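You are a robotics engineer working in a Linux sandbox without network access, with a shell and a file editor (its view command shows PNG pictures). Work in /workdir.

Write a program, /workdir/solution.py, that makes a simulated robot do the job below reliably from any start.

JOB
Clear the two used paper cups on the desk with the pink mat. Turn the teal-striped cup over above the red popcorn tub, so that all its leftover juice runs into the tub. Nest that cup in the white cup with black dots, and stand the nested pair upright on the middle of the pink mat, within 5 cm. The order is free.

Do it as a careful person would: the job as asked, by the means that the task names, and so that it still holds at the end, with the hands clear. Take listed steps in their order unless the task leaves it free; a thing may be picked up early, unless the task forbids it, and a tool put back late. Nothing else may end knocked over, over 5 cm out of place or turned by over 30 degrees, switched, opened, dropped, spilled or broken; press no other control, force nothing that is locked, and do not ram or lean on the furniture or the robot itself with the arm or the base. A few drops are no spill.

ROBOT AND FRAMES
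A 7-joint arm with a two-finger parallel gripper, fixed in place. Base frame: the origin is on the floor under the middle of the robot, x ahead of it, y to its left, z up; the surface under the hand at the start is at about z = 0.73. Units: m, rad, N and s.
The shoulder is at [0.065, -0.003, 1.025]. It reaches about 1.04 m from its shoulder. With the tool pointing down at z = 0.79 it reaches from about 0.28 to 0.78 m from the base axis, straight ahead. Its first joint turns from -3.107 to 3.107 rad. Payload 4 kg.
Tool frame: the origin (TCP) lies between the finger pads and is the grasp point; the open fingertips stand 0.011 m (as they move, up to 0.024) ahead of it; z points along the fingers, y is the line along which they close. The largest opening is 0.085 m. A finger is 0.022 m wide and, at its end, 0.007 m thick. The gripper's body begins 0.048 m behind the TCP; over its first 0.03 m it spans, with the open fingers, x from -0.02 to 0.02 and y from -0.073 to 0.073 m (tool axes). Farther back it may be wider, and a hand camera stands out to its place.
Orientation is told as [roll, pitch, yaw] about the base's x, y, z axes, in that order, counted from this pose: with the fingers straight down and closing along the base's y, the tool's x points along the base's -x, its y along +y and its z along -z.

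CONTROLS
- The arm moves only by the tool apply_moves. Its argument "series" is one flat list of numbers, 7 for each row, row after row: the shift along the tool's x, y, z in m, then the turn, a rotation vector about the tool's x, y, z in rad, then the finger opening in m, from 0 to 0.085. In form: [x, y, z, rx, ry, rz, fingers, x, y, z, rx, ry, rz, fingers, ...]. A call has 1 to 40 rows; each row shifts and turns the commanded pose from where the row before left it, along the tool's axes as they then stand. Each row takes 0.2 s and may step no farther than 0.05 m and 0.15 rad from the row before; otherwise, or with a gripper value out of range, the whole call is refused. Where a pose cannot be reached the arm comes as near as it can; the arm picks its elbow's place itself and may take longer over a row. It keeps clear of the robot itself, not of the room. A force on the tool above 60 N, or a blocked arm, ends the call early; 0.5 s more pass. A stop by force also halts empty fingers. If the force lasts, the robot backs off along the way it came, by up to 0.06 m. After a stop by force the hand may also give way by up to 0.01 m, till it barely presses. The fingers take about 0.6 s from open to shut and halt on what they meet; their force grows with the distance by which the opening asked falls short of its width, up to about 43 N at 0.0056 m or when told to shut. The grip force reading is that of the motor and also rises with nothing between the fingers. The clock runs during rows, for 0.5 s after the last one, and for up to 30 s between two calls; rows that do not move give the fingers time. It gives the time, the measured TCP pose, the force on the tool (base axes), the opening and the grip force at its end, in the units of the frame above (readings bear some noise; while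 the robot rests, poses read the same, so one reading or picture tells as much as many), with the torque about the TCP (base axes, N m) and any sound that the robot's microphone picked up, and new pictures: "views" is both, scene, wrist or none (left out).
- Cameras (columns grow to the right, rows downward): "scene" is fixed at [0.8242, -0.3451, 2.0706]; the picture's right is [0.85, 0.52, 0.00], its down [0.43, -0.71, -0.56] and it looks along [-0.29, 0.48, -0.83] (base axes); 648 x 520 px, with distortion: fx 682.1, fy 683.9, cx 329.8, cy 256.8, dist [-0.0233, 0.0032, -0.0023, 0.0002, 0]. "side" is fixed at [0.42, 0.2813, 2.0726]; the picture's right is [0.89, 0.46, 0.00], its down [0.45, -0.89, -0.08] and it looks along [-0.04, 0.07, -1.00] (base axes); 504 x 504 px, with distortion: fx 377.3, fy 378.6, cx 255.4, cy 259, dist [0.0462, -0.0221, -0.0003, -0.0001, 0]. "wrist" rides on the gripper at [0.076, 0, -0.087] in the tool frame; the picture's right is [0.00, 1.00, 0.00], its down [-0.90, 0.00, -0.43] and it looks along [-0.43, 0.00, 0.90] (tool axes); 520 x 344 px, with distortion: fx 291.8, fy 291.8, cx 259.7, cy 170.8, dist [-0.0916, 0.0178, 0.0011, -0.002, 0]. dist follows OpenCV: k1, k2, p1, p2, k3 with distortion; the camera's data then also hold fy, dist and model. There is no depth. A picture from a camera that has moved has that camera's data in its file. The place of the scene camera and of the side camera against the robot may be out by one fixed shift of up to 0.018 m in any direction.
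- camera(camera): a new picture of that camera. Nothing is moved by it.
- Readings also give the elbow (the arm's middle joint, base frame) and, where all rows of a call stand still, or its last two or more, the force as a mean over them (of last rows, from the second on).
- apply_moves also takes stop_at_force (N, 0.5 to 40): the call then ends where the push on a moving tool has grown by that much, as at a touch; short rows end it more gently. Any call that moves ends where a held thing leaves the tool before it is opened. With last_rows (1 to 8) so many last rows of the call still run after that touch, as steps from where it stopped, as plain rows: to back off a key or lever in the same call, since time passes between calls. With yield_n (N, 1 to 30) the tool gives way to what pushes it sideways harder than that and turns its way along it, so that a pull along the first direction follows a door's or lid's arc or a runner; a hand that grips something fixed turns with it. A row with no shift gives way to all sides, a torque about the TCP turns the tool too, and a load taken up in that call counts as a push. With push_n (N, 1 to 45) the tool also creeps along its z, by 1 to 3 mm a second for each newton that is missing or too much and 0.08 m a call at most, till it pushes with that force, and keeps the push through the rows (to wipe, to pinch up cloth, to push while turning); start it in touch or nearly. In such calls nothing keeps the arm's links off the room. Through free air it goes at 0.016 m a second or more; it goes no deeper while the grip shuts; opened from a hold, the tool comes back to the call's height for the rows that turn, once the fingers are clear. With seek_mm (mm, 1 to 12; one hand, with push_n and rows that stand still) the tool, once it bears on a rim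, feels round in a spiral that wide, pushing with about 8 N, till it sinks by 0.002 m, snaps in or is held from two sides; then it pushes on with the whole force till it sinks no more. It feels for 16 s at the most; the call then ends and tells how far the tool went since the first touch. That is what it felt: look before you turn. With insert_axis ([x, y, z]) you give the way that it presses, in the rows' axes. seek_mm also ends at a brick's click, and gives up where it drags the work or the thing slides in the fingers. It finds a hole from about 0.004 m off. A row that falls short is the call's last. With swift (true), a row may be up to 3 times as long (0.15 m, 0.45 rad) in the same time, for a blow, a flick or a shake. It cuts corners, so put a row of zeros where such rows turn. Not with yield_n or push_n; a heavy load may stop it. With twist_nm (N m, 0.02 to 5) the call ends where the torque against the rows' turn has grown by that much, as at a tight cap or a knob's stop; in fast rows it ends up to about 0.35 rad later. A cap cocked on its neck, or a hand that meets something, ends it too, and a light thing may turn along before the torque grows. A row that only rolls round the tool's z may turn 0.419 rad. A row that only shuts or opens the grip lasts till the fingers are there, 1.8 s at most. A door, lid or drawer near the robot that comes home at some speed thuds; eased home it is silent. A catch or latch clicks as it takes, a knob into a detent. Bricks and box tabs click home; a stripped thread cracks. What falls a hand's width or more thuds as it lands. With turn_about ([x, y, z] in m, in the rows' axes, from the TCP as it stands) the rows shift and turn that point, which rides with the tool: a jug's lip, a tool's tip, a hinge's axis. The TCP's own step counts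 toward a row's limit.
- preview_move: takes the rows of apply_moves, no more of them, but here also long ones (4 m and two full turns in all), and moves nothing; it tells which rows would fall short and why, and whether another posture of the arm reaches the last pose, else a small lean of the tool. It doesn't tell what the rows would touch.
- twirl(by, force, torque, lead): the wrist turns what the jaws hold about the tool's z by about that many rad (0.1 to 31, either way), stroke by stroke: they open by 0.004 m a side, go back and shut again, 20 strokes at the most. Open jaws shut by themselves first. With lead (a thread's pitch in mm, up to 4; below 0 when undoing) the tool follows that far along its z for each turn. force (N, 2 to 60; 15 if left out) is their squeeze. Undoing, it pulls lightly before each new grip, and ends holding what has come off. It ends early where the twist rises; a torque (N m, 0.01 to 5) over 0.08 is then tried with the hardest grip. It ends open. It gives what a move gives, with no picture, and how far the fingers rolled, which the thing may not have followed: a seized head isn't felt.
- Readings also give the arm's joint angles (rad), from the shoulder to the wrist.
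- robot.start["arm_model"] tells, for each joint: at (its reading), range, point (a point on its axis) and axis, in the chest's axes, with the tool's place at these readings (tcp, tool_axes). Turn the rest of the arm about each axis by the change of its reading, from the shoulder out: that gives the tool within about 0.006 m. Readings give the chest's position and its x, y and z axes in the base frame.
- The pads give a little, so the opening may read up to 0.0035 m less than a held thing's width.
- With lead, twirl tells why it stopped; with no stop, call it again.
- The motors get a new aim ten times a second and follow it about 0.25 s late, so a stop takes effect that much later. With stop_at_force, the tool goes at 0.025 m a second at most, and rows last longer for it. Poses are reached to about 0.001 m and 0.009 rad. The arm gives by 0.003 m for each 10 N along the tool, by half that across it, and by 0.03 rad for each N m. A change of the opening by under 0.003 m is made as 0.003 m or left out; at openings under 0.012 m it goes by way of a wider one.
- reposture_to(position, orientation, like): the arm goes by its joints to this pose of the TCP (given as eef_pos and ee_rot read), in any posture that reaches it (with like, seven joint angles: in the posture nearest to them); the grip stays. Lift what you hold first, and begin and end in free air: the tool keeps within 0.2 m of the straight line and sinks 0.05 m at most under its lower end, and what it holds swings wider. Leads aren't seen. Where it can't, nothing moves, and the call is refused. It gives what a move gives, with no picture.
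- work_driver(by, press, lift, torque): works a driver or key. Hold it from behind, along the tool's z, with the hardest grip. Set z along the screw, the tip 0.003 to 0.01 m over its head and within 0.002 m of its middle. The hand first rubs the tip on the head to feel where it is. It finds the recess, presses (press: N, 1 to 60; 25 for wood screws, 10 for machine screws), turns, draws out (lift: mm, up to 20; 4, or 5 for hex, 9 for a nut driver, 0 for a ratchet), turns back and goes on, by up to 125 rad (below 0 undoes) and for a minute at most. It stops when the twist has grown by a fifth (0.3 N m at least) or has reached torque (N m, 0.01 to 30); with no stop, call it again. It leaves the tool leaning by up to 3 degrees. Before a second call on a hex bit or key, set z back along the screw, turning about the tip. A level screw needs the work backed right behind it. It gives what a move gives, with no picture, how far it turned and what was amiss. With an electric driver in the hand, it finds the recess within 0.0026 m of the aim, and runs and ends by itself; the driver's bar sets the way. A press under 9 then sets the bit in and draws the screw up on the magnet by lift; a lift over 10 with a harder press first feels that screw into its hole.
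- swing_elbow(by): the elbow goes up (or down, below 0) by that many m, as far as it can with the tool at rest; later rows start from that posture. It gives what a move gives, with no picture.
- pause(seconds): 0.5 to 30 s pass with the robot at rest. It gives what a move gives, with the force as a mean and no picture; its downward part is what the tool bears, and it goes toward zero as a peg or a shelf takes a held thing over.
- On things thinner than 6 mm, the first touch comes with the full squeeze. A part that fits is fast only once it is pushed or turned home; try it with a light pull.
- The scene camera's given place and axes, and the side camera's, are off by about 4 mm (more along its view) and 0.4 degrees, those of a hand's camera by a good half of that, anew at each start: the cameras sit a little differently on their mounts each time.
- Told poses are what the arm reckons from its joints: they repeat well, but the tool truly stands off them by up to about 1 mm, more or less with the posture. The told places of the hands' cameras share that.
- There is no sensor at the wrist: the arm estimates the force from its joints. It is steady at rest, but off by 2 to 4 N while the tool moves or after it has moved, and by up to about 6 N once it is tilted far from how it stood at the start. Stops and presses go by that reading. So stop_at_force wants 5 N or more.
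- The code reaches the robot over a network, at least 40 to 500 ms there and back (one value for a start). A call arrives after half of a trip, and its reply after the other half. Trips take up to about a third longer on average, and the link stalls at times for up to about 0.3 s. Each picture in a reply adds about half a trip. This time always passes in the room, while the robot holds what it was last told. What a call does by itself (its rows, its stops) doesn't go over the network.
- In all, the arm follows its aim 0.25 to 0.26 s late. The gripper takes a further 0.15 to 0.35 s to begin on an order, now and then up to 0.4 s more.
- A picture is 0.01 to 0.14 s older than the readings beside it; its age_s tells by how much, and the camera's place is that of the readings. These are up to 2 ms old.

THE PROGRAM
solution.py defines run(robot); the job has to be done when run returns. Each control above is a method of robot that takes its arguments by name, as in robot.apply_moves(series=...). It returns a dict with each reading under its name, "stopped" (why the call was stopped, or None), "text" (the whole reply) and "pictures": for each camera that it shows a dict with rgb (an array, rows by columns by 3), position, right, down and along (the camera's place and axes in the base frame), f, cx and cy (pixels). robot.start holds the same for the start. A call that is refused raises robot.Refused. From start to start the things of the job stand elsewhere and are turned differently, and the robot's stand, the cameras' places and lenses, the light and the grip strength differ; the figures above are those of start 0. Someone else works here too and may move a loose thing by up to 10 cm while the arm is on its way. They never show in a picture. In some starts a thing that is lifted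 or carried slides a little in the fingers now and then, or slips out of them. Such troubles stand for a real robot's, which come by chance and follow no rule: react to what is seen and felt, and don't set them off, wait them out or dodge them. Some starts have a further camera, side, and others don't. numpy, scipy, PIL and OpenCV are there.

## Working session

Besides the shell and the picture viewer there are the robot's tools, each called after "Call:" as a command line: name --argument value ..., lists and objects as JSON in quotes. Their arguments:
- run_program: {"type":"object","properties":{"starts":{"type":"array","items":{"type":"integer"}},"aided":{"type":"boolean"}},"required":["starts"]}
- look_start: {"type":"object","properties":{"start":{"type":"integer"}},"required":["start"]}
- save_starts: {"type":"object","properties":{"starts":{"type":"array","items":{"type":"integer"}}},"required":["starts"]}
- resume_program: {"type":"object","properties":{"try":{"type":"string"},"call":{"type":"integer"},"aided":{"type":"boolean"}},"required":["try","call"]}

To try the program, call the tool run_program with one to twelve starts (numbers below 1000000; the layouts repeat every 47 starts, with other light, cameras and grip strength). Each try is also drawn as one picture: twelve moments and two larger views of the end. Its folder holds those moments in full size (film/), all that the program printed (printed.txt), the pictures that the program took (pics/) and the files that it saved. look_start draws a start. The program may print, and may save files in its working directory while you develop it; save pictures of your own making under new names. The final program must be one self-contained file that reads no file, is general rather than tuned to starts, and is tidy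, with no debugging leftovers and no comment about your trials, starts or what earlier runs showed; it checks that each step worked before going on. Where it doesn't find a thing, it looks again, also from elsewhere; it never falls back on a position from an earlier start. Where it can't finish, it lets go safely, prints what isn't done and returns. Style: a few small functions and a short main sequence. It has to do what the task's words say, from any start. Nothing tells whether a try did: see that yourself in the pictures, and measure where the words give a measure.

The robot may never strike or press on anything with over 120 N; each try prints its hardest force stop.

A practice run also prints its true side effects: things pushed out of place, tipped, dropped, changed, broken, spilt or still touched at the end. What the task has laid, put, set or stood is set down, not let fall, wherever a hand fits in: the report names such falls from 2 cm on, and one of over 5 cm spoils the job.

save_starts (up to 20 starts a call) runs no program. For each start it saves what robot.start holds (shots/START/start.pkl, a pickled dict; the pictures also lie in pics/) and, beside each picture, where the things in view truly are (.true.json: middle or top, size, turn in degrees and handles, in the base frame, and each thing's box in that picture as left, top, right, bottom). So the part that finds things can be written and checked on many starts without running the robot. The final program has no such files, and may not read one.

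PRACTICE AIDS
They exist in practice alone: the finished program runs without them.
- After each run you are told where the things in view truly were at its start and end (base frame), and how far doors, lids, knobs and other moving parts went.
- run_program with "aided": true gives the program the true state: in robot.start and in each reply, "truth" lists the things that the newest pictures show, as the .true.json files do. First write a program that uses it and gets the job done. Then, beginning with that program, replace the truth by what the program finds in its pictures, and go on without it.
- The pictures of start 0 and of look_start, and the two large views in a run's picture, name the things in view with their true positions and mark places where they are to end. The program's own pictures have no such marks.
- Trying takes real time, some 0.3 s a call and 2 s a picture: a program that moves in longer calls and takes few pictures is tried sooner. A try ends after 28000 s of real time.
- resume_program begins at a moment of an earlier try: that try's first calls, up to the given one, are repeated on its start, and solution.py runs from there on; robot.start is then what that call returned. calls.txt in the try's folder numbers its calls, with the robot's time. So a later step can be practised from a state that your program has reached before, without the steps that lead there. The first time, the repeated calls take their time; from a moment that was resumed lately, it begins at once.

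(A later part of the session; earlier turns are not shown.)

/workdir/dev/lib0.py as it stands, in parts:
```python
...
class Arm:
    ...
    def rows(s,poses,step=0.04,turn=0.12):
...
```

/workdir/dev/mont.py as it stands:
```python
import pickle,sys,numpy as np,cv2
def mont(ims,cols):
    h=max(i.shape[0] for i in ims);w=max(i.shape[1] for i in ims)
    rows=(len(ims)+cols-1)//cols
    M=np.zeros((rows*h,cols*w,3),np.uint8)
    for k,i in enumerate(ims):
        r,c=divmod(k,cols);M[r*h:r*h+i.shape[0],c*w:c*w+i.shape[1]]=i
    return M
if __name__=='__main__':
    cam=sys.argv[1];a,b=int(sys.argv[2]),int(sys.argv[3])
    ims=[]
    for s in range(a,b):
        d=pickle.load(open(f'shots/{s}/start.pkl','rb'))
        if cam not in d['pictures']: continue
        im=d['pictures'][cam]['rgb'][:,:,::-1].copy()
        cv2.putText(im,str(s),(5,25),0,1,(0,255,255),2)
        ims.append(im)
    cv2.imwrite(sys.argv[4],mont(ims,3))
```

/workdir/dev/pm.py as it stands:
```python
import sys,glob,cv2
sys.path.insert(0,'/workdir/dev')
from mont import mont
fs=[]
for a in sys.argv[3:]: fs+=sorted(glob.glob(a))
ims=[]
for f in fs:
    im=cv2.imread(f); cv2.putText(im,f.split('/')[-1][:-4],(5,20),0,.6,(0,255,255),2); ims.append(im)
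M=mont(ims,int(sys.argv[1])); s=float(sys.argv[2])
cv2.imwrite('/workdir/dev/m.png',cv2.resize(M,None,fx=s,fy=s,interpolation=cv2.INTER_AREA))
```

```bash
cd /workdir; cat > dev/motion.py <<'E'
import cv2
import numpy as np
from scipy.spatial.transform import Rotation

UP = np.array([0.0, 0.0, 1.0])
TOOL_DOWN = np.diag([-1.0, 1.0, -1.0])
DESK = 0.73
CUP_R, CUP_FOOT, CUP_H = 0.0375, 0.027, 0.07
TUB_R, TUB_H = 0.065, 0.11
PITCH = np.radians(30)
TRAVEL_Z = 0.94
OPEN = 0.085
SHOULDER = np.array([0.06, 0.0, 1.025])
UPPER, FORE, HAND = 0.421, 0.314, 0.309
LOW = np.array([-2.9, -2.0, -1, 0.55, -2.7, -1.85, -2.9])
HIGH = np.array([2.9, 2.0, 1, 2.38, 2.7, 1.85, 2.9])
BALLS = np.array([[x, s * y, z, r] for s in (-1, 1) for x, y, z, r in [
    (0, .046, .003, .012), (0, .050, -.022, .015), (0, .055, -.06, .021), (0, .035, -.09, .025),
    (.076, .02, -.1, .025), (.06, .025, -.15, .025), (0, 0, -.1, .04), (0, 0, -.14, .046), (0, 0, -.19, .048),
    (0, 0, -.25, .05), (0, 0, -.31, .055)]])


def turn(v):
    return Rotation.from_rotvec(v).as_matrix()

def ahead(heading):
    return np.array([np.cos(heading), np.sin(heading), 0.0])

def facing(heading, pitch=PITCH, roll=0.0):
    return Rotation.from_euler("ZYZ", [heading, np.pi / 2 + pitch, roll + np.pi]).as_matrix()

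def joints(p, R, roll=0.0):
    R = R @ turn(-roll * UP)
    d = p - HAND * R[:, 2] - SHOULDER
    q4 = np.arccos(np.clip((d @ d - UPPER ** 2 - FORE ** 2) / (2 * UPPER * FORE), -1, 1))
    q1 = np.arctan2(d[1], d[0])
    q2 = np.arctan2(np.hypot(*d[:2]), d[2]) - np.arctan2(FORE * np.sin(q4), UPPER + FORE * np.cos(q4))
    wrist = Rotation.from_euler("ZY", [q1, q2 + q4]).as_matrix().T @ R @ np.diag([-1, -1, 1])
    a, b, c = Rotation.from_matrix(wrist).as_euler("ZYZ")
    if abs(c) > np.pi / 2:
        a, b, c = a - np.pi * np.sign(a), -b, c - np.pi * np.sign(c)
    return np.array([q1, q2, 0, q4, -a, b, -c - roll])

def clearance(p, R, obstacles):
    balls = p + BALLS[:, :3] @ R.T
    gaps = [np.hypot(np.maximum(np.linalg.norm(balls[:, :2] - c[:2], axis=1) - r, 0),
                     np.maximum(balls[:, 2] - c[2], 0)) - BALLS[:, 3] for c, r in obstacles]
    return np.min(gaps, initial=1.0)

def best_way(ways, obstacles, hub):
    """ways: {key: [(p, R, roll)]}"""
    def cost(way):
        q = np.array([joints(*s) for s in way])
        over = max((LOW - q).max(), (q - HIGH).max())
        gap = min(clearance(p, R, obstacles) for p, R, _ in way)
        p, R, _ = way[0]
        return (30 * max(over, 0) + 2 * max(over + 0.15, 0) + 300 * max(0.012 - gap, 0) + 25 * max(0.05 - gap, 0)
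                + 0.2 * np.abs(q[:, 4]).max() + np.linalg.norm((p - HAND * R[:, 2] - hub)[:2])), over, gap
    costs = {k: cost(w) for k, w in ways.items()}
    k = min(costs, key=costs.get)
    print("way", np.round(np.degrees(k)), np.round(costs[k], 3))
    return k

HEADINGS = np.radians(np.arange(-180, 180, 6))

class Arm:
    def __init__(self, robot):
        self.robot, self.state, self.opening = robot, robot.start, OPEN

    def pose(self):
        return np.array(self.state["eef_pos"]), Rotation.from_euler("xyz", self.state["ee_rot"]).as_matrix() @ TOOL_DOWN

    def log(self, tag):
        l = self.state
        print(tag, l['time_s'], l['eef_pos'], 'F', l['ft_force'], 'w', l['width'], l['finger_force'], np.round(l['joint angles'], 1).tolist(), (l['stopped'] or '')[:50], [x for x in l['text'].split('\n') if 'sound' in x or 'heard' in x])

    def follow(self, poses, step=0.045, angle=0.13, tag='', views=None):
        (p, R), rows = self.pose(), []
        for q, Q, *_ in poses:
            v = Rotation.from_matrix(R.T @ Q).as_rotvec()
            n = int(np.ceil(max(np.linalg.norm(q - p) / step, np.linalg.norm(v) / angle, 1)))
            for _ in range(n):
                rows.append([*R.T @ (q - p) / n, *v / n, self.opening])
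                R = R @ turn(v / n)
            p = q
        for i in range(0, len(rows), 40):
            k = {'views': views} if views and i + 40 >= len(rows) else {}
            self.state = self.robot.apply_moves(series=np.ravel(rows[i:i + 40]).tolist(), **k)
            if self.state["stopped"]:
                break
        self.log(tag + ' e%.1f' % (1000 * np.linalg.norm(self.pose()[0] - poses[-1][0])))

    def fingers(self, opening, rows=4, views=None):
        self.opening = opening
        k = {'views': views} if views else {}
        self.state = self.robot.apply_moves(series=[0, 0, 0, 0, 0, 0, opening] * rows, **k)
        self.log('fingers %.4f' % opening)

    def reposture(self, p, R):
        self.state = self.robot.reposture_to(position=p.tolist(), orientation=Rotation.from_matrix(R @ TOOL_DOWN).as_euler("xyz").tolist(), like=joints(p, R).tolist())
        self.log('reposture')

    def travel(self, p, heading, step=0.04, **k):
        p0, R0 = self.pose()
        def polar(p, h):
            w = p - HAND * facing(h)[:, 2] - SHOULDER
            a = np.arctan2(w[1], w[0])
            return np.array([np.hypot(*w[:2]), a, (h - a + np.pi) % (2 * np.pi) - np.pi])
        h0 = np.arctan2(R0[1, 2], R0[0, 2])
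        a, b = polar(p0, h0), polar(p, heading)
        z = max(TRAVEL_Z, min(p[2], p0[2]))
        n = int(np.ceil(max(abs(b - a) @ [1, 0.7, 0.27], 0.01) / step)) + 2
        way = [(np.r_[p0[:2], max(z, p0[2])], R0)]
        for t in (1 - np.cos(np.linspace(0, np.pi, n + 1)[1:])) / 2:
            r, az, rel = a + t * (b - a)
            R = facing(az + rel)
            q = SHOULDER + r * ahead(az) + HAND * R[:, 2]
            way.append((np.r_[q[:2], max(z, p0[2]) * (1 - t) + t * max(z, p[2])], R))
        self.follow(way + [(p, facing(heading))], step=step * 1.2, **k)

def grip_pose(rim, heading, depth):
    return rim - depth * UP + 0.003 * ahead(heading), facing(heading)

def approach(rim, heading, depth):
    p, R = grip_pose(rim, heading, depth)
    near = p - 0.075 * R[:, 2]
    return [(np.r_[near[:2], TRAVEL_Z], R, 0), (near, R, 0), ((near + p) / 2, R, 0), (p, R, 0), (np.r_[p[:2], TRAVEL_Z], R, 0)]

def pour_way(tub, heading, side, held):
    way = []
    axis = facing(0).T @ UP
    for roll in np.radians(np.arange(5, 171, 5)):
        R = facing(heading, PITCH * np.clip((np.radians(170) - roll) / np.radians(55), 0, 1), side * roll)
        u = R @ axis
        down = u * u[2] - UP
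        down /= np.linalg.norm(down)
        lip = R @ held + CUP_R * down
        out = np.r_[u[:2], 0] / np.linalg.norm(u[:2])
        p = tub - 0.012 * out - lip * [1, 1, 0]
        lowest = min(lip[2], (R @ held - CUP_H * u + CUP_FOOT * down)[2], ((BALLS[:, :3] @ R.T)[:, 2] - BALLS[:, 3]).min())
        way.append((p + (0.02 - lowest) * UP, R, side * roll))
    return way
E
cat dev/motion.py > solution.py; cat >> solution.py <<'E'
def run(robot):
    arm = Arm(robot)
    W = {}
    def see():
        T = [t for t in arm.state.get('truth', [])]
        for t in T:
            c = np.array(t['centre']); c[2] = t['foot_top_z'][1]
            n = {'popcorn tub': 'tub', 'pink desk mat': 'mat'}.get(t['name'])
            if t['name'] == 'treat cup':
                n = 'teal' if 'teal' not in W else 'dot' if 'dot' not in W else min(('teal', 'dot'), key=lambda k: np.linalg.norm(W[k] - c))
                print('   cup', t['centre'], t['tilt'], t['foot_top_z'])
            if n: W[n] = c
    see()
    hub = (W['mat'] + W['tub']) / 2
    def obstacles(skip): return [(W[k], TUB_R if k == 'tub' else CUP_R) for k in ('teal', 'dot', 'tub') if k != skip]
    def pick(k, depth, first=False):
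        h = best_way({h: approach(W[k], h, depth) for h in HEADINGS}, obstacles(k), hub)
        way = approach(W[k], h, depth)
        if first: arm.reposture(way[0][0] + 0.06 * UP, way[0][1])
        arm.travel(way[0][0], h, views='both', tag='look'); see()
        way = approach(W[k], h, depth)
        arm.follow(way[1:2], views='wrist', tag='near'); see()
        way = approach(W[k], h, depth)
        arm.follow(way[3:4], step=0.015, tag='in')
        w = 0.0695 - 0.25 * max(0, depth - 0.012)
        arm.fingers(w, 6)
        for _ in range(3):
            if arm.state['finger_force'] > 2.5: break
            w -= 0.0031; arm.fingers(w)
        p, R = way[3][:2]
        held = R.T @ (W[k] - p)
        arm.follow([(p + 0.02 * UP, R)], step=0.007, views='wrist', tag='lift'); see()
        return held
    def put(k, rim, held, depth):
        h = best_way({h: approach(rim, h, depth) for h in HEADINGS}, [o for o in obstacles(k) if np.linalg.norm((o[0]-rim)[:2])>0.02], hub)
        R = facing(h); p = rim - R @ held
        way = approach(rim, h, depth)
        arm.travel(way[0][0], h, views='both', tag='before'); 
        arm.follow([(np.r_[p[:2], TRAVEL_Z], R), (p + 0.07 * UP, R)], views='wrist', tag='over')
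        arm.follow([(p, R)], step=0.012, tag='down', views='both')
        W[k] = rim; see()
        arm.fingers(OPEN, 5)
        arm.follow([(p - 0.075 * R[:, 2], R)], step=0.025, views='both', tag='out'); see()
    held = pick('dot', 0.012, True)
    put('dot', W['mat'] + (CUP_H + 0.001) * UP, held, 0.012)
    home = W['teal'].copy()
    held = pick('teal', 0.018)
    h, side = best_way({(h, s): pour_way(W['tub'], h, s, held)[::3] for h in HEADINGS for s in (-1, 1)}, obstacles('teal'), hub)
    way = pour_way(W['tub'], h, side, held)
    arm.travel(np.r_[(way[0][0] - 0.08 * ahead(h))[:2], TRAVEL_Z + 0.02], h, step=0.025, views='both', tag='tub'); see()
    way = pour_way(W['tub'], h, side, held)
    arm.follow([(way[0][0]*[1,1,0]+TRAVEL_Z*UP, facing(h))] + way[:12], step=0.025, angle=0.09, views='both', tag='pour')
    arm.follow(way[12:18], angle=0.045, views='both', tag='pour')
    arm.follow(way[18:24], angle=0.045, views='both', tag='pour')
    arm.follow(way[24:], angle=0.09, tag='pour')
    arm.fingers(arm.opening, 10, views='both'); see()
    arm.follow(way[::-1] + [(way[0][0], facing(h))], views='both', tag='back'); see()
    put('teal', home + 0.001 * UP, held, 0.018)
    held = pick('teal', 0.002)
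    put('teal', W['dot'] + 0.021 * UP, held, 0.002)
    p, R = arm.pose()
    arm.follow([(p + 0.12 * UP, R)], views='both'); see()
E
python3 -c "
import sys;sys.path.insert(0,'dev')
from motion import *
import lib0
print(np.abs(facing(0.3)-lib0.facing(0.3,PITCH)).max())
p=np.array([.7,.2,.9]);print(joints(p,facing(0.3,roll=.4)),joints(p,facing(.3,roll=.4),.4))
"
```

```text
2.220446049250313e-16
[ 0.30480086  0.71784162  0.          2.01082633 -0.00701604 -0.63427961
 -0.396749  ] [ 0.30480086  0.71784162  0.          2.01082633 -0.00701604 -0.63427961
 -0.396749  ]
```

Call:
run_program --starts '[0]' --aided true

```text
start 0: the program ran to its end; ended at 119 s after 45 calls; force stops 0; side effects: none; picture: runs/006_start0/film.png
truly, at the start (base frame, m): treat cup middle [0.553, 0.295, 0.765], turned 139.0 degrees; popcorn tub middle [0.544, 0.071, 0.785], turned 32.0 degrees; treat cup middle [0.693, 0.51, 0.765], turned 59.0 degrees; pink desk mat middle [0.216, 0.654, 0.731], turned 47.0 degrees
truly, at the end (base frame, m): treat cup middle [0.553, 0.295, 0.765], turned 139.0 degrees; popcorn tub middle [0.544, 0.071, 0.785], turned 32.0 degrees; treat cup middle [0.217, 0.657, 0.768], turned 104.0 degrees; pink desk mat middle [0.216, 0.654, 0.731], turned 47.0 degrees
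248, 0.4578, 0.7826] F [-0.4, 3.5, 1.6] w 0.0851 0.0 [0.6, 1.0, -0.1, 1.8, -0.1, -0.7, 0.2]  []
out e1.1 93.1 [0.5721, 0.4189, 0.8209] F [-0.2, 1.8, 2.9] w 0.0851 0.0 [0.6, 0.9, -0.1, 2.0, -0.2, -0.9, 0.1]  []
   cup [0.553, 0.295, 0.765] 0 [0.73, 0.8]
   cup [0.624, 0.458, 0.765] 0 [0.73, 0.8]
way 36.0 [ 0.138 -0.354  0.177]
look e0.6 95.4 [0.5741, 0.4219, 0.9396] F [0.2, 1.4, 1.5] w 0.0851 0.0 [0.7, 0.6, -0.1, 2.0, -0.2, -0.6, 0.2]  []
   cup [0.553, 0.295, 0.765] 0 [0.73, 0.8]
   cup [0.624, 0.458, 0.765] 0 [0.73, 0.8]
near e0.3 96.8 [0.5737, 0.4218, 0.8356] F [0.3, 2.5, 4.9] w 0.0851 0.2 [0.6, 0.9, -0.1, 2.0, -0.2, -0.8, 0.2]  []
   cup [0.553, 0.295, 0.765] 0 [0.73, 0.8]
   cup [0.624, 0.458, 0.765] 0 [0.73, 0.8]
in e1.0 98.7 [0.6264, 0.4608, 0.7979] F [-0.1, 0.8, 2.2] w 0.0851 0.1 [0.6, 1.0, -0.1, 1.8, -0.2, -0.7, 0.2]  []
fingers 0.0695 100.7 [0.6263, 0.4604, 0.7979] F [-0.3, 1.2, 1.6] w 0.071 1.6 [0.6, 1.0, -0.1, 1.8, -0.2, -0.7, 0.2] stopped in row 6: the held thing left the tool; th []
fingers 0.0664 102.1 [0.6263, 0.4604, 0.7979] F [0.4, 2.2, 1.3] w 0.0768 0.0 [0.6, 1.0, -0.1, 1.8, -0.2, -0.7, 0.2] stopped in row 3: the held thing left the tool; th []
fingers 0.0633 103.7 [0.6267, 0.4603, 0.7991] F [-0.6, 3.1, 1.7] w 0.0653 9.8 [0.6, 1.0, -0.1, 1.8, -0.2, -0.7, 0.2]  []
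lift e1.8 105.0 [0.6256, 0.4597, 0.8164] F [-0.8, 2.0, 0.6] w 0.0653 10.2 [0.6, 1.0, -0.1, 1.8, -0.2, -0.7, 0.2]  []
   cup [0.553, 0.295, 0.765] 0 [0.73, 0.8]
   cup [0.626, 0.46, 0.783] 0 [0.747, 0.818]
way 78.0 [ 0.249 -0.168  0.39 ]
before e2.4 110.0 [0.2045, 0.5952, 0.9409] F [1.7, 0.2, 2.1] w 0.0653 10.6 [1.0, 0.6, -0.4, 2.2, -0.1, -0.6, 0.3]  []
over e1.0 111.5 [0.2171, 0.6564, 0.8923] F [0.7, 0.5, 1.6] w 0.0653 9.3 [1.1, 0.8, -0.3, 2.0, -0.1, -0.7, 0.3]  []
down e0.5 113.4 [0.217, 0.6567, 0.8227] F [1.8, 1.5, 2.7] w 0.0653 10.0 [1.1, 0.9, -0.3, 2.0, -0.1, -0.8, 0.3]  []
   cup [0.553, 0.295, 0.765] 0 [0.73, 0.8]
   cup [0.217, 0.658, 0.789] 0 [0.754, 0.825]
fingers 0.0850 115.8 [0.2168, 0.6565, 0.8226] F [1.7, 1.5, 3.3] w 0.0851 0.1 [1.1, 0.9, -0.3, 2.0, -0.1, -0.8, 0.3]  []
out e1.3 117.1 [0.2028, 0.5932, 0.8617] F [1.3, 4.6, 1.8] w 0.0851 0.2 [1.1, 0.8, -0.3, 2.2, -0.1, -0.9, 0.3]  []
   cup [0.553, 0.295, 0.765] 0 [0.73, 0.8]
   cup [0.217, 0.657, 0.768] 0 [0.733, 0.803]
 e0.9 118.5 [0.2034, 0.5927, 0.9812] F [-0.1, 2.6, 2.8] w 0.0851 0.1 [1.0, 0.5, -0.4, 2.1, -0.2, -0.5, 0.3]  []
   cup [0.553, 0.295, 0.765] 0 [0.73, 0.8]
   cup [0.217, 0.657, 0.768] 0 [0.733, 0.803]
```

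```bash
cd /workdir; cat runs/006_start0/printed.txt | cut -c1-170
```

```text
   cup [0.553, 0.295, 0.765] 0 [0.73, 0.8]
   cup [0.693, 0.51, 0.765] 0 [0.73, 0.8]
way 36.0 [ 0.126 -0.659  0.069]
reposture 6.2 [0.6428, 0.4737, 0.9998] F [-0.4, 4.3, 2.8] w 0.0851 0.1 [0.7, 0.6, -0.0, 1.7, -0.3, -0.2, 0.3]  []
look e0.5 7.9 [0.6431, 0.4731, 0.94] F [0.2, 0.4, 1.9] w 0.0851 0.0 [0.7, 0.7, -0.1, 1.7, -0.3, -0.4, 0.3]  []
   cup [0.553, 0.295, 0.765] 0 [0.73, 0.8]
   cup [0.693, 0.51, 0.765] 0 [0.73, 0.8]
near e1.2 9.2 [0.643, 0.4745, 0.8263] F [-0.9, 4.0, 2.6] w 0.0851 0.0 [0.6, 1.0, -0.1, 1.7, -0.2, -0.6, 0.2]  []
   cup [0.553, 0.295, 0.765] 0 [0.73, 0.8]
   cup [0.666, 0.488, 0.765] 0 [0.73, 0.8]
in e2.7 10.8 [0.6684, 0.4897, 0.7907] F [-0.1, 1.5, 7.9] w 0.0851 0.4 [0.6, 1.1, -0.1, 1.6, -0.2, -0.6, 0.2]  []
fingers 0.0695 13.4 [0.6691, 0.4901, 0.7912] F [-0.9, 2.9, 7.8] w 0.0694 0.1 [0.6, 1.1, -0.1, 1.6, -0.2, -0.6, 0.2]  []
fingers 0.0664 15.8 [0.6696, 0.4893, 0.7916] F [0.3, 3.7, 8.8] w 0.0653 1.1 [0.6, 1.1, -0.1, 1.6, -0.2, -0.6, 0.2]  []
fingers 0.0633 17.6 [0.6695, 0.4903, 0.792] F [1.0, 1.5, 8.1] w 0.0605 1.0 [0.6, 1.1, -0.1, 1.6, -0.2, -0.6, 0.2]  []
fingers 0.0602 19.0 [0.6694, 0.4903, 0.792] F [0.9, 1.6, 8.1] w 0.0605 1.2 [0.6, 1.1, -0.1, 1.6, -0.2, -0.6, 0.2]  []
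lift e5.4 20.3 [0.6668, 0.4892, 0.8029] F [1.3, 2.4, 1.0] w 0.0605 0.0 [0.6, 1.1, -0.1, 1.6, -0.2, -0.6, 0.2]  []
   cup [0.553, 0.295, 0.765] 0 [0.73, 0.8]
   cup [0.623, 0.456, 0.765] 0 [0.73, 0.8]
way 78.0 [ 0.249 -0.176  0.334]
before e2.1 25.4 [0.2037, 0.5954, 0.94] F [1.8, 2.6, 1.2] w 0.0605 0.0 [1.1, 0.6, -0.3, 2.2, -0.2, -0.6, 0.3]  []
over e0.7 27.0 [0.2161, 0.657, 0.8625] F [1.6, 2.2, 1.8] w 0.0605 0.0 [1.1, 0.9, -0.3, 2.0, -0.1, -0.7, 0.3]  []
down e1.3 28.9 [0.2157, 0.6564, 0.7913] F [1.4, 1.1, 3.1] w 0.0605 0.0 [1.1, 1.0, -0.3, 2.0, -0.1, -0.9, 0.3]  []
   cup [0.553, 0.295, 0.765] 0 [0.73, 0.8]
   cup [0.623, 0.456, 0.765] 0 [0.73, 0.8]
fingers 0.0850 31.3 [0.2158, 0.6563, 0.7915] F [1.4, 1.2, 3.3] w 0.0851 0.0 [1.1, 1.0, -0.3, 2.0, -0.1, -0.9, 0.3]  []
out e1.0 32.5 [0.204, 0.5929, 0.8295] F [2.4, 2.3, 2.5] w 0.0851 0.2 [1.1, 0.9, -0.3, 2.2, -0.0, -1.0, 0.3]  []
   cup [0.553, 0.295, 0.765] 0 [0.73, 0.8]
   cup [0.623, 0.456, 0.765] 0 [0.73, 0.8]
way 36.0 [ 0.139 -0.352  0.168]
look e1.3 37.2 [0.5723, 0.419, 0.941] F [0.5, 2.0, 2.6] w 0.0851 0.0 [0.6, 0.6, -0.1, 2.0, -0.2, -0.5, 0.2]  []
   cup [0.553, 0.295, 0.765] 0 [0.73, 0.8]
   cup [0.623, 0.456, 0.765] 0 [0.73, 0.8]
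near e1.3 38.5 [0.5739, 0.42, 0.8202] F [0.6, 2.8, 3.3] w 0.0851 0.1 [0.6, 0.9, -0.1, 2.0, -0.2, -0.9, 0.1]  []
   cup [0.553, 0.295, 0.765] 0 [0.73, 0.8]
   cup [0.623, 0.456, 0.765] 0 [0.73, 0.8]
in e1.8 40.2 [0.625, 0.4577, 0.7803] F [-1.4, 2.1, 2.0] w 0.0851 0.1 [0.6, 1.1, -0.1, 1.8, -0.1, -0.7, 0.2]  []
fingers 0.0680 42.3 [0.6246, 0.4574, 0.7801] F [-2.8, 2.4, 3.0] w 0.0694 2.1 [0.6, 1.1, -0.1, 1.8, -0.2, -0.7, 0.2] stopped in row 5: the held thing left the tool; th []
fingers 0.0649 44.6 [0.6247, 0.4575, 0.7805] F [-3.1, 1.4, 2.7] w 0.0669 6.6 [0.6, 1.1, -0.1, 1.8, -0.2, -0.8, 0.2]  []
lift e0.4 46.0 [0.6256, 0.4577, 0.8016] F [-0.9, 2.5, 2.8] w 0.0669 6.5 [0.6, 1.0, -0.1, 1.8, -0.2, -0.7, 0.2]  []
   cup [0.553, 0.295, 0.765] 0 [0.73, 0.8]
   cup [0.626, 0.458, 0.786] 0 [0.751, 0.821]
way [-54.  57.] [ 1.211 -0.219  0.02 ]
tub e1.5 54.2 [0.5408, 0.1613, 0.9588] F [0.4, -0.5, 0.8] w 0.0669 6.3 [1.2, 0.8, 0.5, 1.7, -2.4, -1.1, 1.0]  []
   cup [0.553, 0.295, 0.765] 0 [0.73, 0.8]
   cup [0.541, 0.161, 0.944] 0 [0.908, 0.979]
pour e1.4 58.4 [0.5919, 0.0855, 0.9139] F [1.6, 0.9, 2.7] w 0.0669 6.4 [1.2, 0.9, 0.8, 1.8, -2.5, -0.7, 0.0]  []
pour e0.8 61.5 [0.5817, 0.0742, 0.9135] F [2.4, -1.0, 1.8] w 0.0669 5.9 [1.3, 1.0, 1.0, 1.8, -2.7, -0.6, -0.4]  []
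pour e0.8 64.9 [0.5675, 0.0671, 0.9083] F [0.9, 0.2, 1.8] w 0.0669 6.2 [1.3, 1.0, 1.0, 1.9, -2.6, -0.6, -0.9]  []
pour e0.3 69.7 [0.5368, 0.0749, 0.9633] F [2.0, 2.6, 0.7] w 0.0669 5.8 [1.6, 1.4, 1.2, 1.9, -2.7, -0.7, -2.0]  []
fingers 0.0649 72.3 [0.5372, 0.0751, 0.9632] F [1.5, 2.2, 0.9] w 0.0669 5.8 [1.6, 1.4, 1.2, 1.9, -2.7, -0.7, -2.0]  []
   cup [0.553, 0.295, 0.765] 0 [0.73, 0.8]
   cup [0.544, 0.07, 0.976] 148 [0.918, 1.034]
back e0.6 80.3 [0.5878, 0.0971, 0.9142] F [0.2, -1.2, 1.7] w 0.0669 6.2 [0.9, 0.8, 0.3, 1.7, -2.1, -1.0, 0.8]  []
   cup [0.553, 0.295, 0.765] 0 [0.73, 0.8]
   cup [0.588, 0.097, 0.899] 0 [0.864, 0.934]
way 36.0 [ 0.139 -0.352  0.169]
before e1.5 86.0 [0.5718, 0.4197, 0.9389] F [-0.6, -0.2, 3.8] w 0.0669 6.3 [0.6, 0.6, -0.1, 2.0, -0.2, -0.6, 0.2]  []
over e0.8 87.6 [0.626, 0.4578, 0.8535] F [0.1, 1.6, 2.1] w 0.0669 5.8 [0.6, 0.9, -0.1, 1.8, -0.2, -0.6, 0.2]  []
down e0.7 89.5 [0.6247, 0.4577, 0.7829] F [0.5, 3.0, 4.6] w 0.0669 6.0 [0.6, 1.0, -0.1, 1.8, -0.1, -0.8, 0.2]  []
   cup [0.553, 0.295, 0.765] 0 [0.73, 0.8]
   cup [0.625, 0.458, 0.768] 0 [0.732, 0.803]
fingers 0.0850 91.8 [0.6248, 0.4578, 0.7826] F [-0.4, 3.5, 1.6] w 0.0851 0.0 [0.6, 1.0, -0.1, 1.8, -0.1, -0.7, 0.2]  []
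out e1.1 93.1 [0.5721, 0.4189, 0.8209] F [-0.2, 1.8, 2.9] w 0.0851 0.0 [0.6, 0.9, -0.1, 2.0, -0.2, -0.9, 0.1]  []
   cup [0.553, 0.295, 0.765] 0 [0.73, 0.8]
   cup [0.624, 0.458, 0.765] 0 [0.73, 0.8]
way 36.0 [ 0.138 -0.354  0.177]
look e0.6 95.4 [0.5741, 0.4219, 0.9396] F [0.2, 1.4, 1.5] w 0.0851 0.0 [0.7, 0.6, -0.1, 2.0, -0.2, -0.6, 0.2]  []
   cup [0.553, 0.295, 0.765] 0 [0.73, 0.8]
   cup [0.624, 0.458, 0.765] 0 [0.73, 0.8]
near e0.3 96.8 [0.5737, 0.4218, 0.8356] F [0.3, 2.5, 4.9] w 0.0851 0.2 [0.6, 0.9, -0.1, 2.0, -0.2, -0.8, 0.2]  []
   cup [0.553, 0.295, 0.765] 0 [0.73, 0.8]
   cup [0.624, 0.458, 0.765] 0 [0.73, 0.8]
in e1.0 98.7 [0.6264, 0.4608, 0.7979] F [-0.1, 0.8, 2.2] w 0.0851 0.1 [0.6, 1.0, -0.1, 1.8, -0.2, -0.7, 0.2]  []
fingers 0.0695 100.7 [0.6263, 0.4604, 0.7979] F [-0.3, 1.2, 1.6] w 0.071 1.6 [0.6, 1.0, -0.1, 1.8, -0.2, -0.7, 0.2] stopped in row 6: the held thing left the tool; th []
fingers 0.0664 102.1 [0.6263, 0.4604, 0.7979] F [0.4, 2.2, 1.3] w 0.0768 0.0 [0.6, 1.0, -0.1, 1.8, -0.2, -0.7, 0.2] stopped in row 3: the held thing left the tool; th []
fingers 0.0633 103.7 [0.6267, 0.4603, 0.7991] F [-0.6, 3.1, 1.7] w 0.0653 9.8 [0.6, 1.0, -0.1, 1.8, -0.2, -0.7, 0.2]  []
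lift e1.8 105.0 [0.6256, 0.4597, 0.8164] F [-0.8, 2.0, 0.6] w 0.0653 10.2 [0.6, 1.0, -0.1, 1.8, -0.2, -0.7, 0.2]  []
   cup [0.553, 0.295, 0.765] 0 [0.73, 0.8]
   cup [0.626, 0.46, 0.783] 0 [0.747, 0.818]
way 78.0 [ 0.249 -0.168  0.39 ]
before e2.4 110.0 [0.2045, 0.5952, 0.9409] F [1.7, 0.2, 2.1] w 0.0653 10.6 [1.0, 0.6, -0.4, 2.2, -0.1, -0.6, 0.3]  []
over e1.0 111.5 [0.2171, 0.6564, 0.8923] F [0.7, 0.5, 1.6] w 0.0653 9.3 [1.1, 0.8, -0.3, 2.0, -0.1, -0.7, 0.3]  []
down e0.5 113.4 [0.217, 0.6567, 0.8227] F [1.8, 1.5, 2.7] w 0.0653 10.0 [1.1, 0.9, -0.3, 2.0, -0.1, -0.8, 0.3]  []
   cup [0.553, 0.295, 0.765] 0 [0.73, 0.8]
   cup [0.217, 0.658, 0.789] 0 [0.754, 0.825]
fingers 0.0850 115.8 [0.2168, 0.6565, 0.8226] F [1.7, 1.5, 3.3] w 0.0851 0.1 [1.1, 0.9, -0.3, 2.0, -0.1, -0.8, 0.3]  []
out e1.3 117.1 [0.2028, 0.5932, 0.8617] F [1.3, 4.6, 1.8] w 0.0851 0.2 [1.1, 0.8, -0.3, 2.2, -0.1, -0.9, 0.3]  []
   cup [0.553, 0.295, 0.765] 0 [0.73, 0.8]
   cup [0.217, 0.657, 0.768] 0 [0.733, 0.803]
 e0.9 118.5 [0.2034, 0.5927, 0.9812] F [-0.1, 2.6, 2.8] w 0.0851 0.1 [1.0, 0.5, -0.4, 2.1, -0.2, -0.5, 0.3]  []
   cup [0.553, 0.295, 0.765] 0 [0.73, 0.8]
   cup [0.217, 0.657, 0.768] 0 [0.733, 0.803]
```

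```bash
cd /workdir; ls runs/006_start0/pics/*.png | xargs -n1 basename | tr '\n' ' '; python3 dev/pm.py 3 0.8 runs/006_start0/pics/00[3-9]_wrist.png runs/006_start0/pics/01[0-3]_wrist.png
```

```text
000_scene.png 000_side.png 000_wrist.png 003_scene.png 003_wrist.png 004_wrist.png 012_wrist.png 013_scene.png 013_wrist.png 014_wrist.png 015_scene.png 015_wrist.png 017_scene.png 017_wrist.png 018_scene.png 018_wrist.png 019_wrist.png 024_wrist.png 025_scene.png 025_wrist.png 026_scene.png 026_wrist.png 027_scene.png 027_wrist.png 028_scene.png 028_wrist.png 030_scene.png 030_wrist.png 031_scene.png 031_wrist.png 032_scene.png 032_wrist.png 033_wrist.png 034_scene.png 034_wrist.png 036_scene.png 036_wrist.png 037_scene.png 037_wrist.png 038_wrist.png 044_wrist.png 045_scene.png 045_wrist.png 046_wrist.png 047_scene.png 047_wrist.png 049_scene.png 049_wrist.png 050_scene.png 050_wrist.png 
```

View /workdir/dev/m.png

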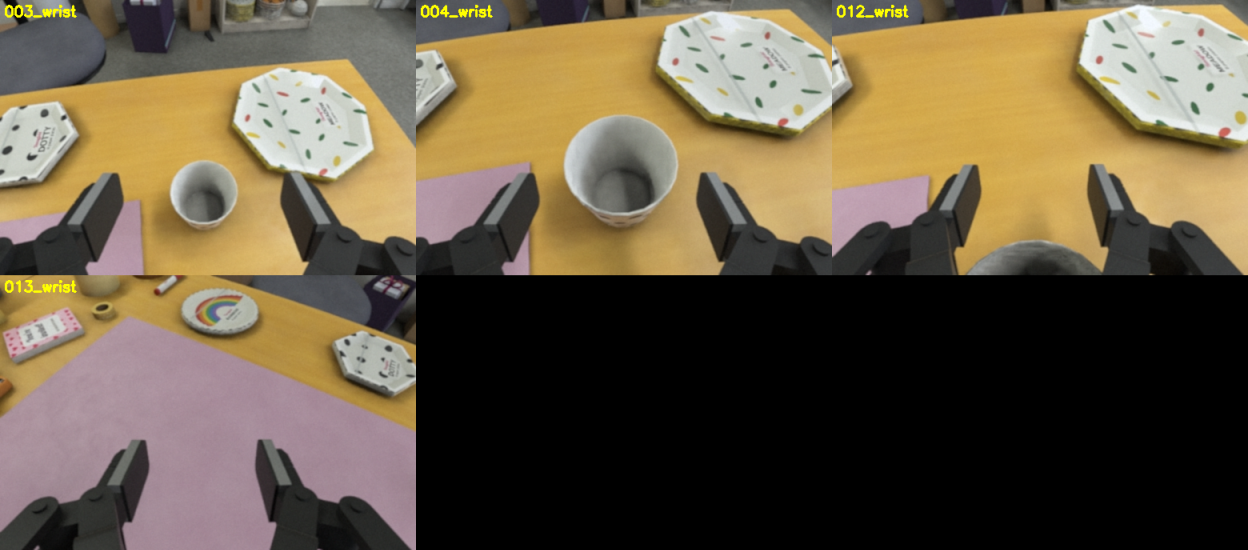

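View /workdir/runs/006_start0/film.png

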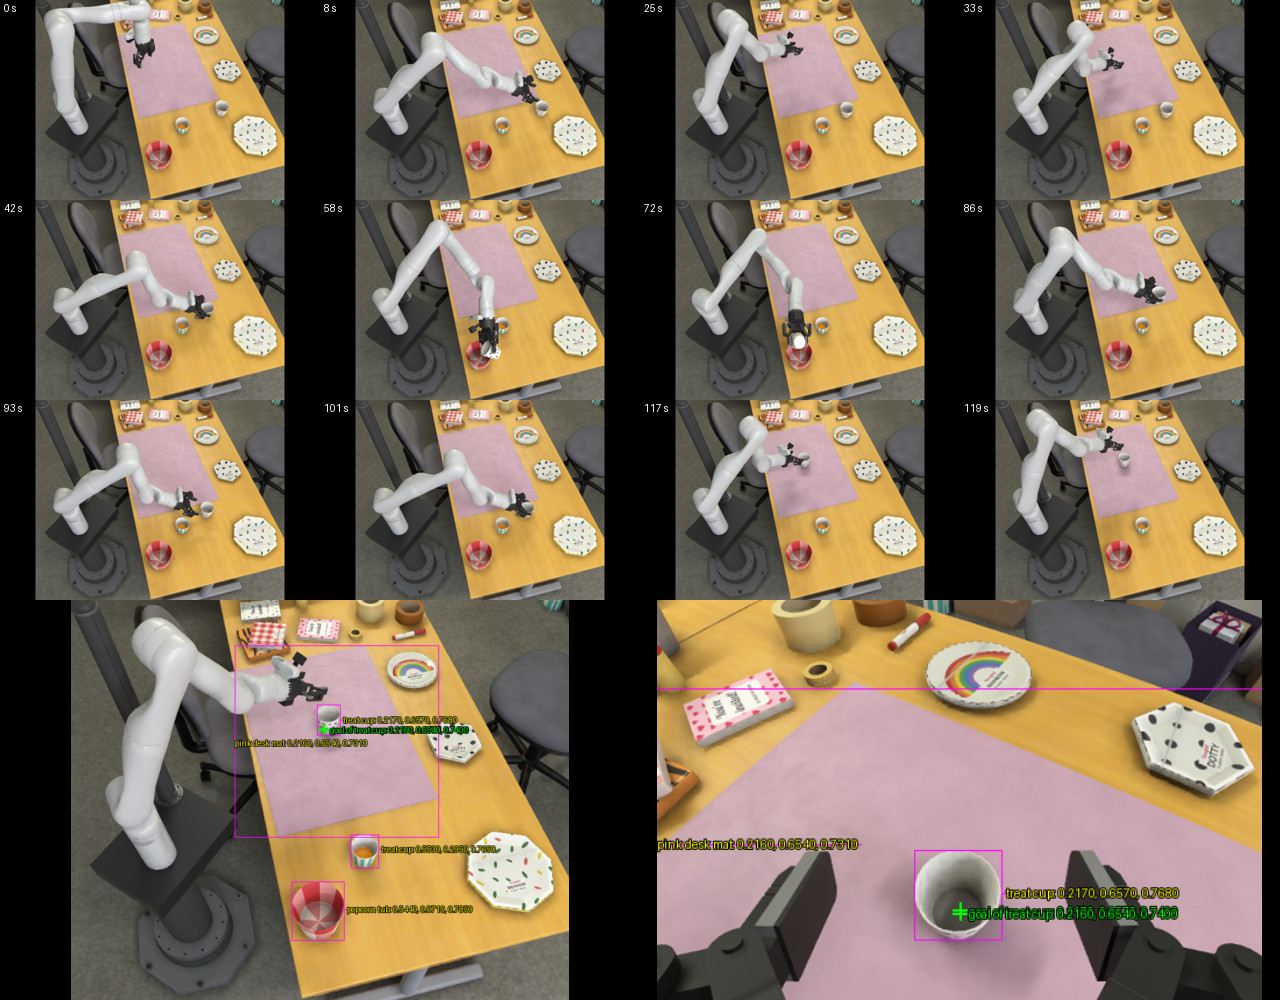

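```bash
cd /workdir; cat > dev/vision.py <<'E'
import cv2, numpy as np
from motion import *

def project(pic, points):
    """Pixel places of base-frame points; NaN where the camera cannot see them."""
    x, y, z = np.moveaxis((points - pic["position"]) @ np.c_[pic["right"], pic["down"], pic["along"]], -1, 0)
    x, y = x / np.maximum(z, 1e-3), y / np.maximum(z, 1e-3)
    k1, k2, p1, p2, k3 = pic.get("dist", np.zeros(5))
    s = x * x + y * y
    k = 1 + s * (k1 + s * (k2 + s * k3))
    u = pic["cx"] + pic["f"] * (x * k + 2 * p1 * x * y + p2 * (s + 2 * x * x))
    v = pic["cy"] + pic.get("fy", pic["f"]) * (y * k + 2 * p2 * x * y + p1 * (s + 2 * y * y))
    rows, columns = pic["rgb"].shape[:2]
    inside = (s < 1.7) & (u > 0) & (u < columns - 1) & (v > 0) & (v < rows - 1)
    return np.where(inside, u, -9).astype(np.float32), np.where(inside, v, -9).astype(np.float32)

def colours(pic, points):
    u, v = project(pic, points)
    rgb = cv2.remap(pic["rgb"].astype(np.float32) + 1, u, v, cv2.INTER_LINEAR)
    rgb[u < 0] = np.nan
    return rgb

def grid(centre, half, cell):
    steps = np.arange(-round(half / cell), round(half / cell) + 1) * cell
    x, y = np.meshgrid(steps, steps)
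    return centre + np.dstack([x, y, 0 * x])

def rims(pic, centre, reach, radius, cell, count=12):
    """Level circles of this radius at the height of centre: [(place, score)], best first."""
    points = grid(centre, reach + radius + 4 * cell, cell)
    top = np.log(cv2.GaussianBlur(colours(pic, points), (0, 0), 0.8) + 20)
    top = top @ np.array([[1, 1.5, 1], [1, -1.5, 1], [1, 0, -2]], np.float32) / 2
    g = np.nan_to_num(cv2.Sobel(top, -1, 1, 0) + 1j * cv2.Sobel(top, -1, 0, 1)) / 8
    soft = 0.03
    edge = (g * g).sum(2) / ((abs(g) ** 2).sum(2) + soft ** 2)
    x, y, _ = np.moveaxis(grid(np.zeros(3), radius + 3 * cell, cell), -1, 0)
    ring = np.exp(-((np.hypot(x, y) - radius) / cell) ** 2)
    ring = ring / ring.sum() * np.exp(2j * np.arctan2(y, x))
    score = cv2.filter2D(edge.real, -1, ring.real) + cv2.filter2D(edge.imag, -1, ring.imag)
    score[np.linalg.norm(points - centre, axis=2) > reach] = 0
    found = []
    for _ in range(count):
        at = np.unravel_index(score.argmax(), score.shape)
        found.append((points[at], score[at]))
        score[np.linalg.norm(points - points[at], axis=2) < radius] = 0
    return found

def find_mat(pic):
    points = grid(np.array([0.3, 0.0, DESK + 0.003]), 1.2, 0.004)
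    r, g, b = np.moveaxis(cv2.GaussianBlur(colours(pic, points), (0, 0), 1), -1, 0)
    pink = np.nan_to_num((r + b - 2 * g) / (r + b + 2 * g)) * (r > g) * (b > 0.9 * g)
    return points, pink
E
cat > dev/t1.py <<'E'
import sys,pickle,json,time
sys.path.insert(0,'dev')
from vision import *
from mont import mont
ims=[]
for s in range(20):
    d=pickle.load(open(f'shots/{s}/start.pkl','rb')); pic=d['pictures']['scene']
    T=json.load(open(f'shots/{s}/pics/000_scene.true.json'))['things']
    t0=time.time()
    c=rims(pic,np.array([.4,.1,.8]),.85,CUP_R,.003,12); tb=rims(pic,np.array([.4,.1,.84]),.85,TUB_R,.003,6)
    out=''
    for t,L in ((T[0],c),(T[2],c),(T[1],tb)):
        e=[np.linalg.norm(p[:2]-t['centre'][:2]) for p,_ in L]; i=int(np.argmin(e))
        out+=' #%d %.2f %s |'%(i,L[i][1],np.round(1000*(L[i][0][:2]-t['centre'][:2])))
    print(s,out,'3rd %.2f'%c[2][1],'2nd %.2f'%tb[1][1],'%.1fs'%(time.time()-t0))
    P,pk=find_mat(pic); ims.append(cv2.resize(cv2.applyColorMap(np.clip(pk*1500,0,255).astype(np.uint8)[250:600,100:500],cv2.COLORMAP_JET),None,fx=.75,fy=.75))
cv2.imwrite('dev/m.png',mont(ims,5))
E
python3 dev/t1.py 2>&1 | grep -v Warn
```

```text
0  #1 0.89 [ 0. 18.] | #3 0.56 [  7. -17.] | #0 0.79 [-3. 14.] | 3rd 0.61 2nd 0.69 1.3s
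1  #0 0.88 [-5.  7.] | #1 0.87 [-2. 17.] | #0 0.82 [-1. 12.] | 3rd 0.58 2nd 0.72 0.9s
2  #1 0.73 [19. -8.] | #0 0.87 [19. -4.] | #0 0.68 [ 25. -10.] | 3rd 0.52 2nd 0.51 0.9s
3  #1 0.82 [-10.   7.] | #0 0.92 [-7.  4.] | #0 0.80 [-12.   1.] | 3rd 0.63 2nd 0.75 0.8s
4  #2 0.69 [15. -6.] | #4 0.59 [  9. -13.] | #0 0.81 [-7. 10.] | 3rd 0.69 2nd 0.71 0.8s
5  #0 0.90 [-10.  -2.] | #1 0.86 [-11.   0.] | #0 0.73 [-12.  -4.] | 3rd 0.65 2nd 0.55 0.9s
6  #0 0.83 [ 14. -10.] | #1 0.79 [19. -7.] | #0 0.73 [ 20. -13.] | 3rd 0.61 2nd 0.56 0.8s
7  #1 0.80 [-11.  -5.] | #0 0.92 [-8. -6.] | #0 0.77 [-13. -11.] | 3rd 0.61 2nd 0.72 0.8s
8  #1 0.88 [-14.  12.] | #0 0.89 [-11.  17.] | #0 0.71 [-8. 15.] | 3rd 0.66 2nd 0.71 0.8s
9  #1 0.83 [ 12. -14.] | #0 0.84 [ 15. -12.] | #0 0.66 [ 12. -16.] | 3rd 0.59 2nd 0.56 0.8s
10  #0 0.89 [-5.  6.] | #1 0.87 [-2.  7.] | #0 0.83 [1. 5.] | 3rd 0.60 2nd 0.71 0.8s
11  #1 0.89 [-11.  -4.] | #0 0.92 [-7. -3.] | #0 0.82 [-11.  -5.] | 3rd 0.62 2nd 0.74 0.8s
12  #1 0.88 [-3. -5.] | #0 0.92 [-1. -3.] | #0 0.79 [ 0. -5.] | 3rd 0.63 2nd 0.54 0.8s
13  #0 0.70 [  8. -20.] | #1 0.67 [  9. -20.] | #0 0.74 [  9. -22.] | 3rd 0.48 2nd 0.52 0.8s
14  #1 0.81 [-2. -9.] | #0 0.89 [ 5. -5.] | #0 0.76 [  2. -15.] | 3rd 0.55 2nd 0.61 0.8s
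15  #1 0.85 [ 1. -9.] | #0 0.92 [ 0. -5.] | #0 0.80 [  1. -10.] | 3rd 0.62 2nd 0.75 0.8s
16  #1 0.67 [10. -9.] | #0 0.81 [ 5. -6.] | #0 0.78 [10. -5.] | 3rd 0.51 2nd 0.54 0.8s
17  #1 0.79 [  3. -20.] | #0 0.85 [  8. -19.] | #0 0.75 [  9. -21.] | 3rd 0.60 2nd 0.58 0.8s
18  #0 0.69 [  6. -16.] | #2 0.52 [  8. -11.] | #0 0.54 [  4. -19.] | 3rd 0.52 2nd 0.52 0.8s
19  #1 0.79 [ -6. -22.] | #0 0.79 [ -2. -28.] | #1 0.69 [ -8. -33.] | 3rd 0.57 2nd 0.69 0.8s
```

View /workdir/dev/m.png

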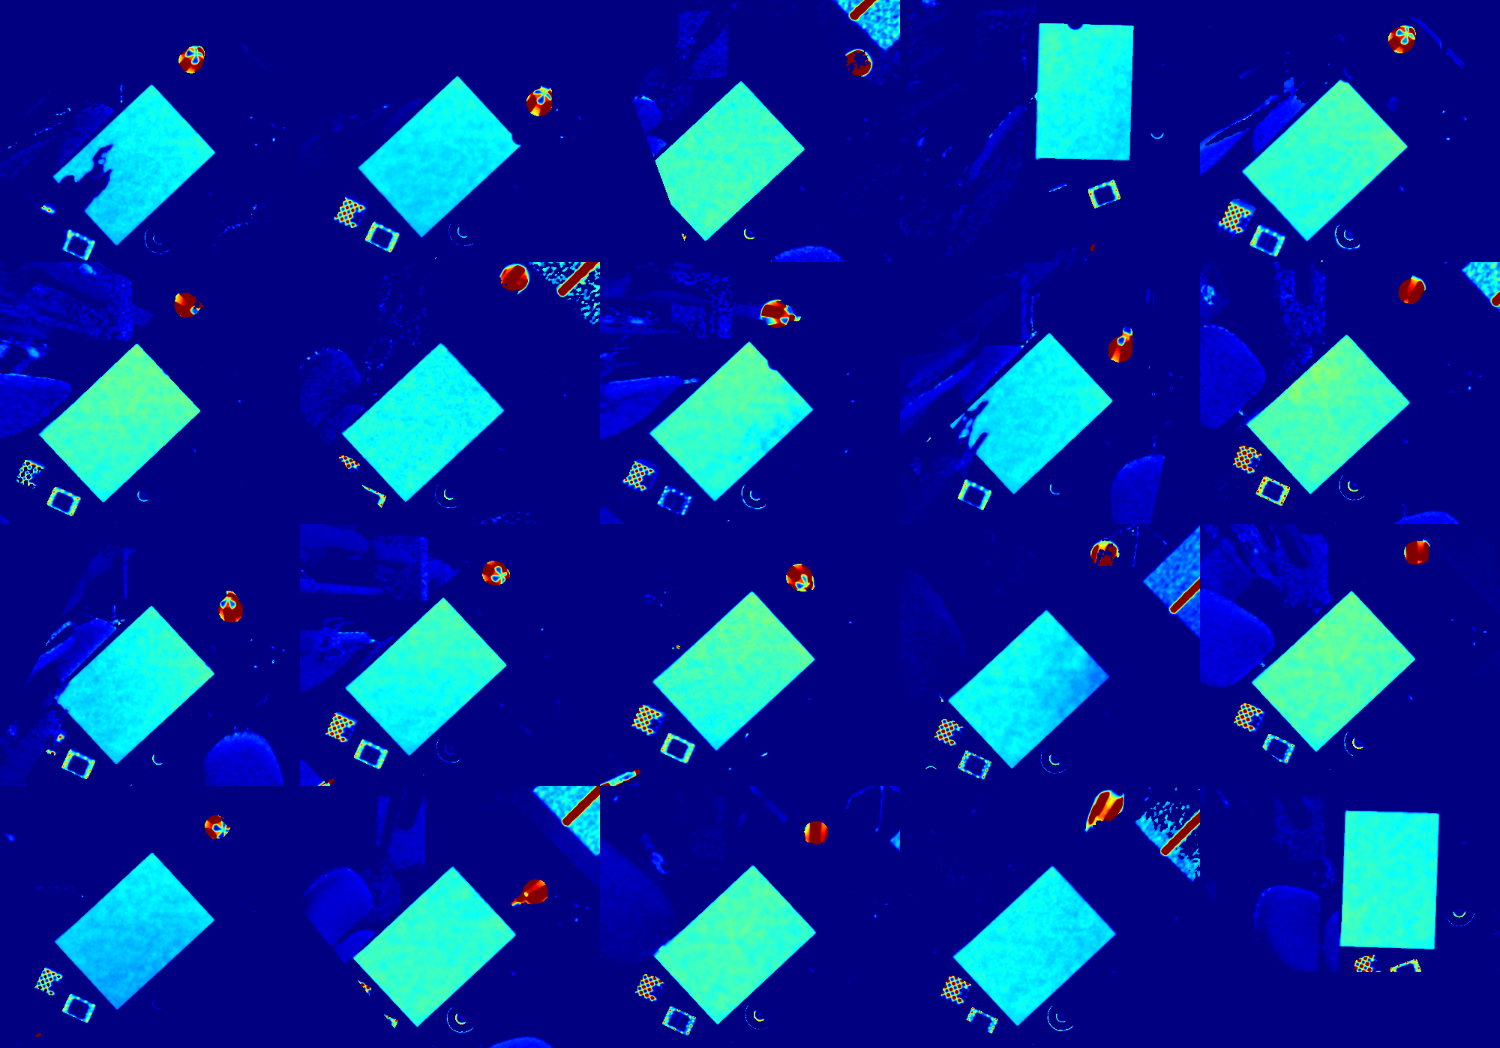

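```bash
cd /workdir; cat > dev/t2.py <<'E'
import sys,pickle,json,time
sys.path.insert(0,'dev')
from vision import *
from mont import mont
ims=[]
for s,i in [(0,2),(4,0),(4,2),(18,0),(18,2),(16,0),(13,2),(2,0)]:
    d=pickle.load(open(f'shots/{s}/start.pkl','rb')); pic=d['pictures']['scene']
    T=json.load(open(f'shots/{s}/pics/000_scene.true.json'))['things']
    c=np.r_[T[i]['centre'][:2],.8]
    im=np.nan_to_num(colours(pic,grid(c,.1,.0008))).clip(0,255).astype(np.uint8)[:,:,::-1].copy()
    for cell,col in ((.003,(0,0,255)),(.0015,(255,0,0))):
        (p,sc),=rims(pic,c,.05,CUP_R,cell,1)
        cv2.circle(im,tuple(int(v) for v in np.round((p-c)[:2]/.0008+125)),int(CUP_R/.0008),col,1); print(s,i,cell,sc)
    ims.append(im)
cv2.imwrite('dev/m.png',mont(ims,4))
E
python3 dev/t2.py 2>&1 | grep -v Warn
```

```text
0 2 0.003 0.91546285
0 2 0.0015 0.9225135
4 0 0.003 0.8430482
4 0 0.0015 0.89200443
4 2 0.003 0.89848304
4 2 0.0015 0.9133054
18 0 0.003 0.692182
18 0 0.0015 0.632174
18 2 0.003 0.5175172
18 2 0.0015 0.34961402
16 0 0.003 0.6642667
16 0 0.0015 0.6455833
13 2 0.003 0.66317046
13 2 0.0015 0.53730404
2 0 0.003 0.7300285
2 0 0.0015 0.69353974
```

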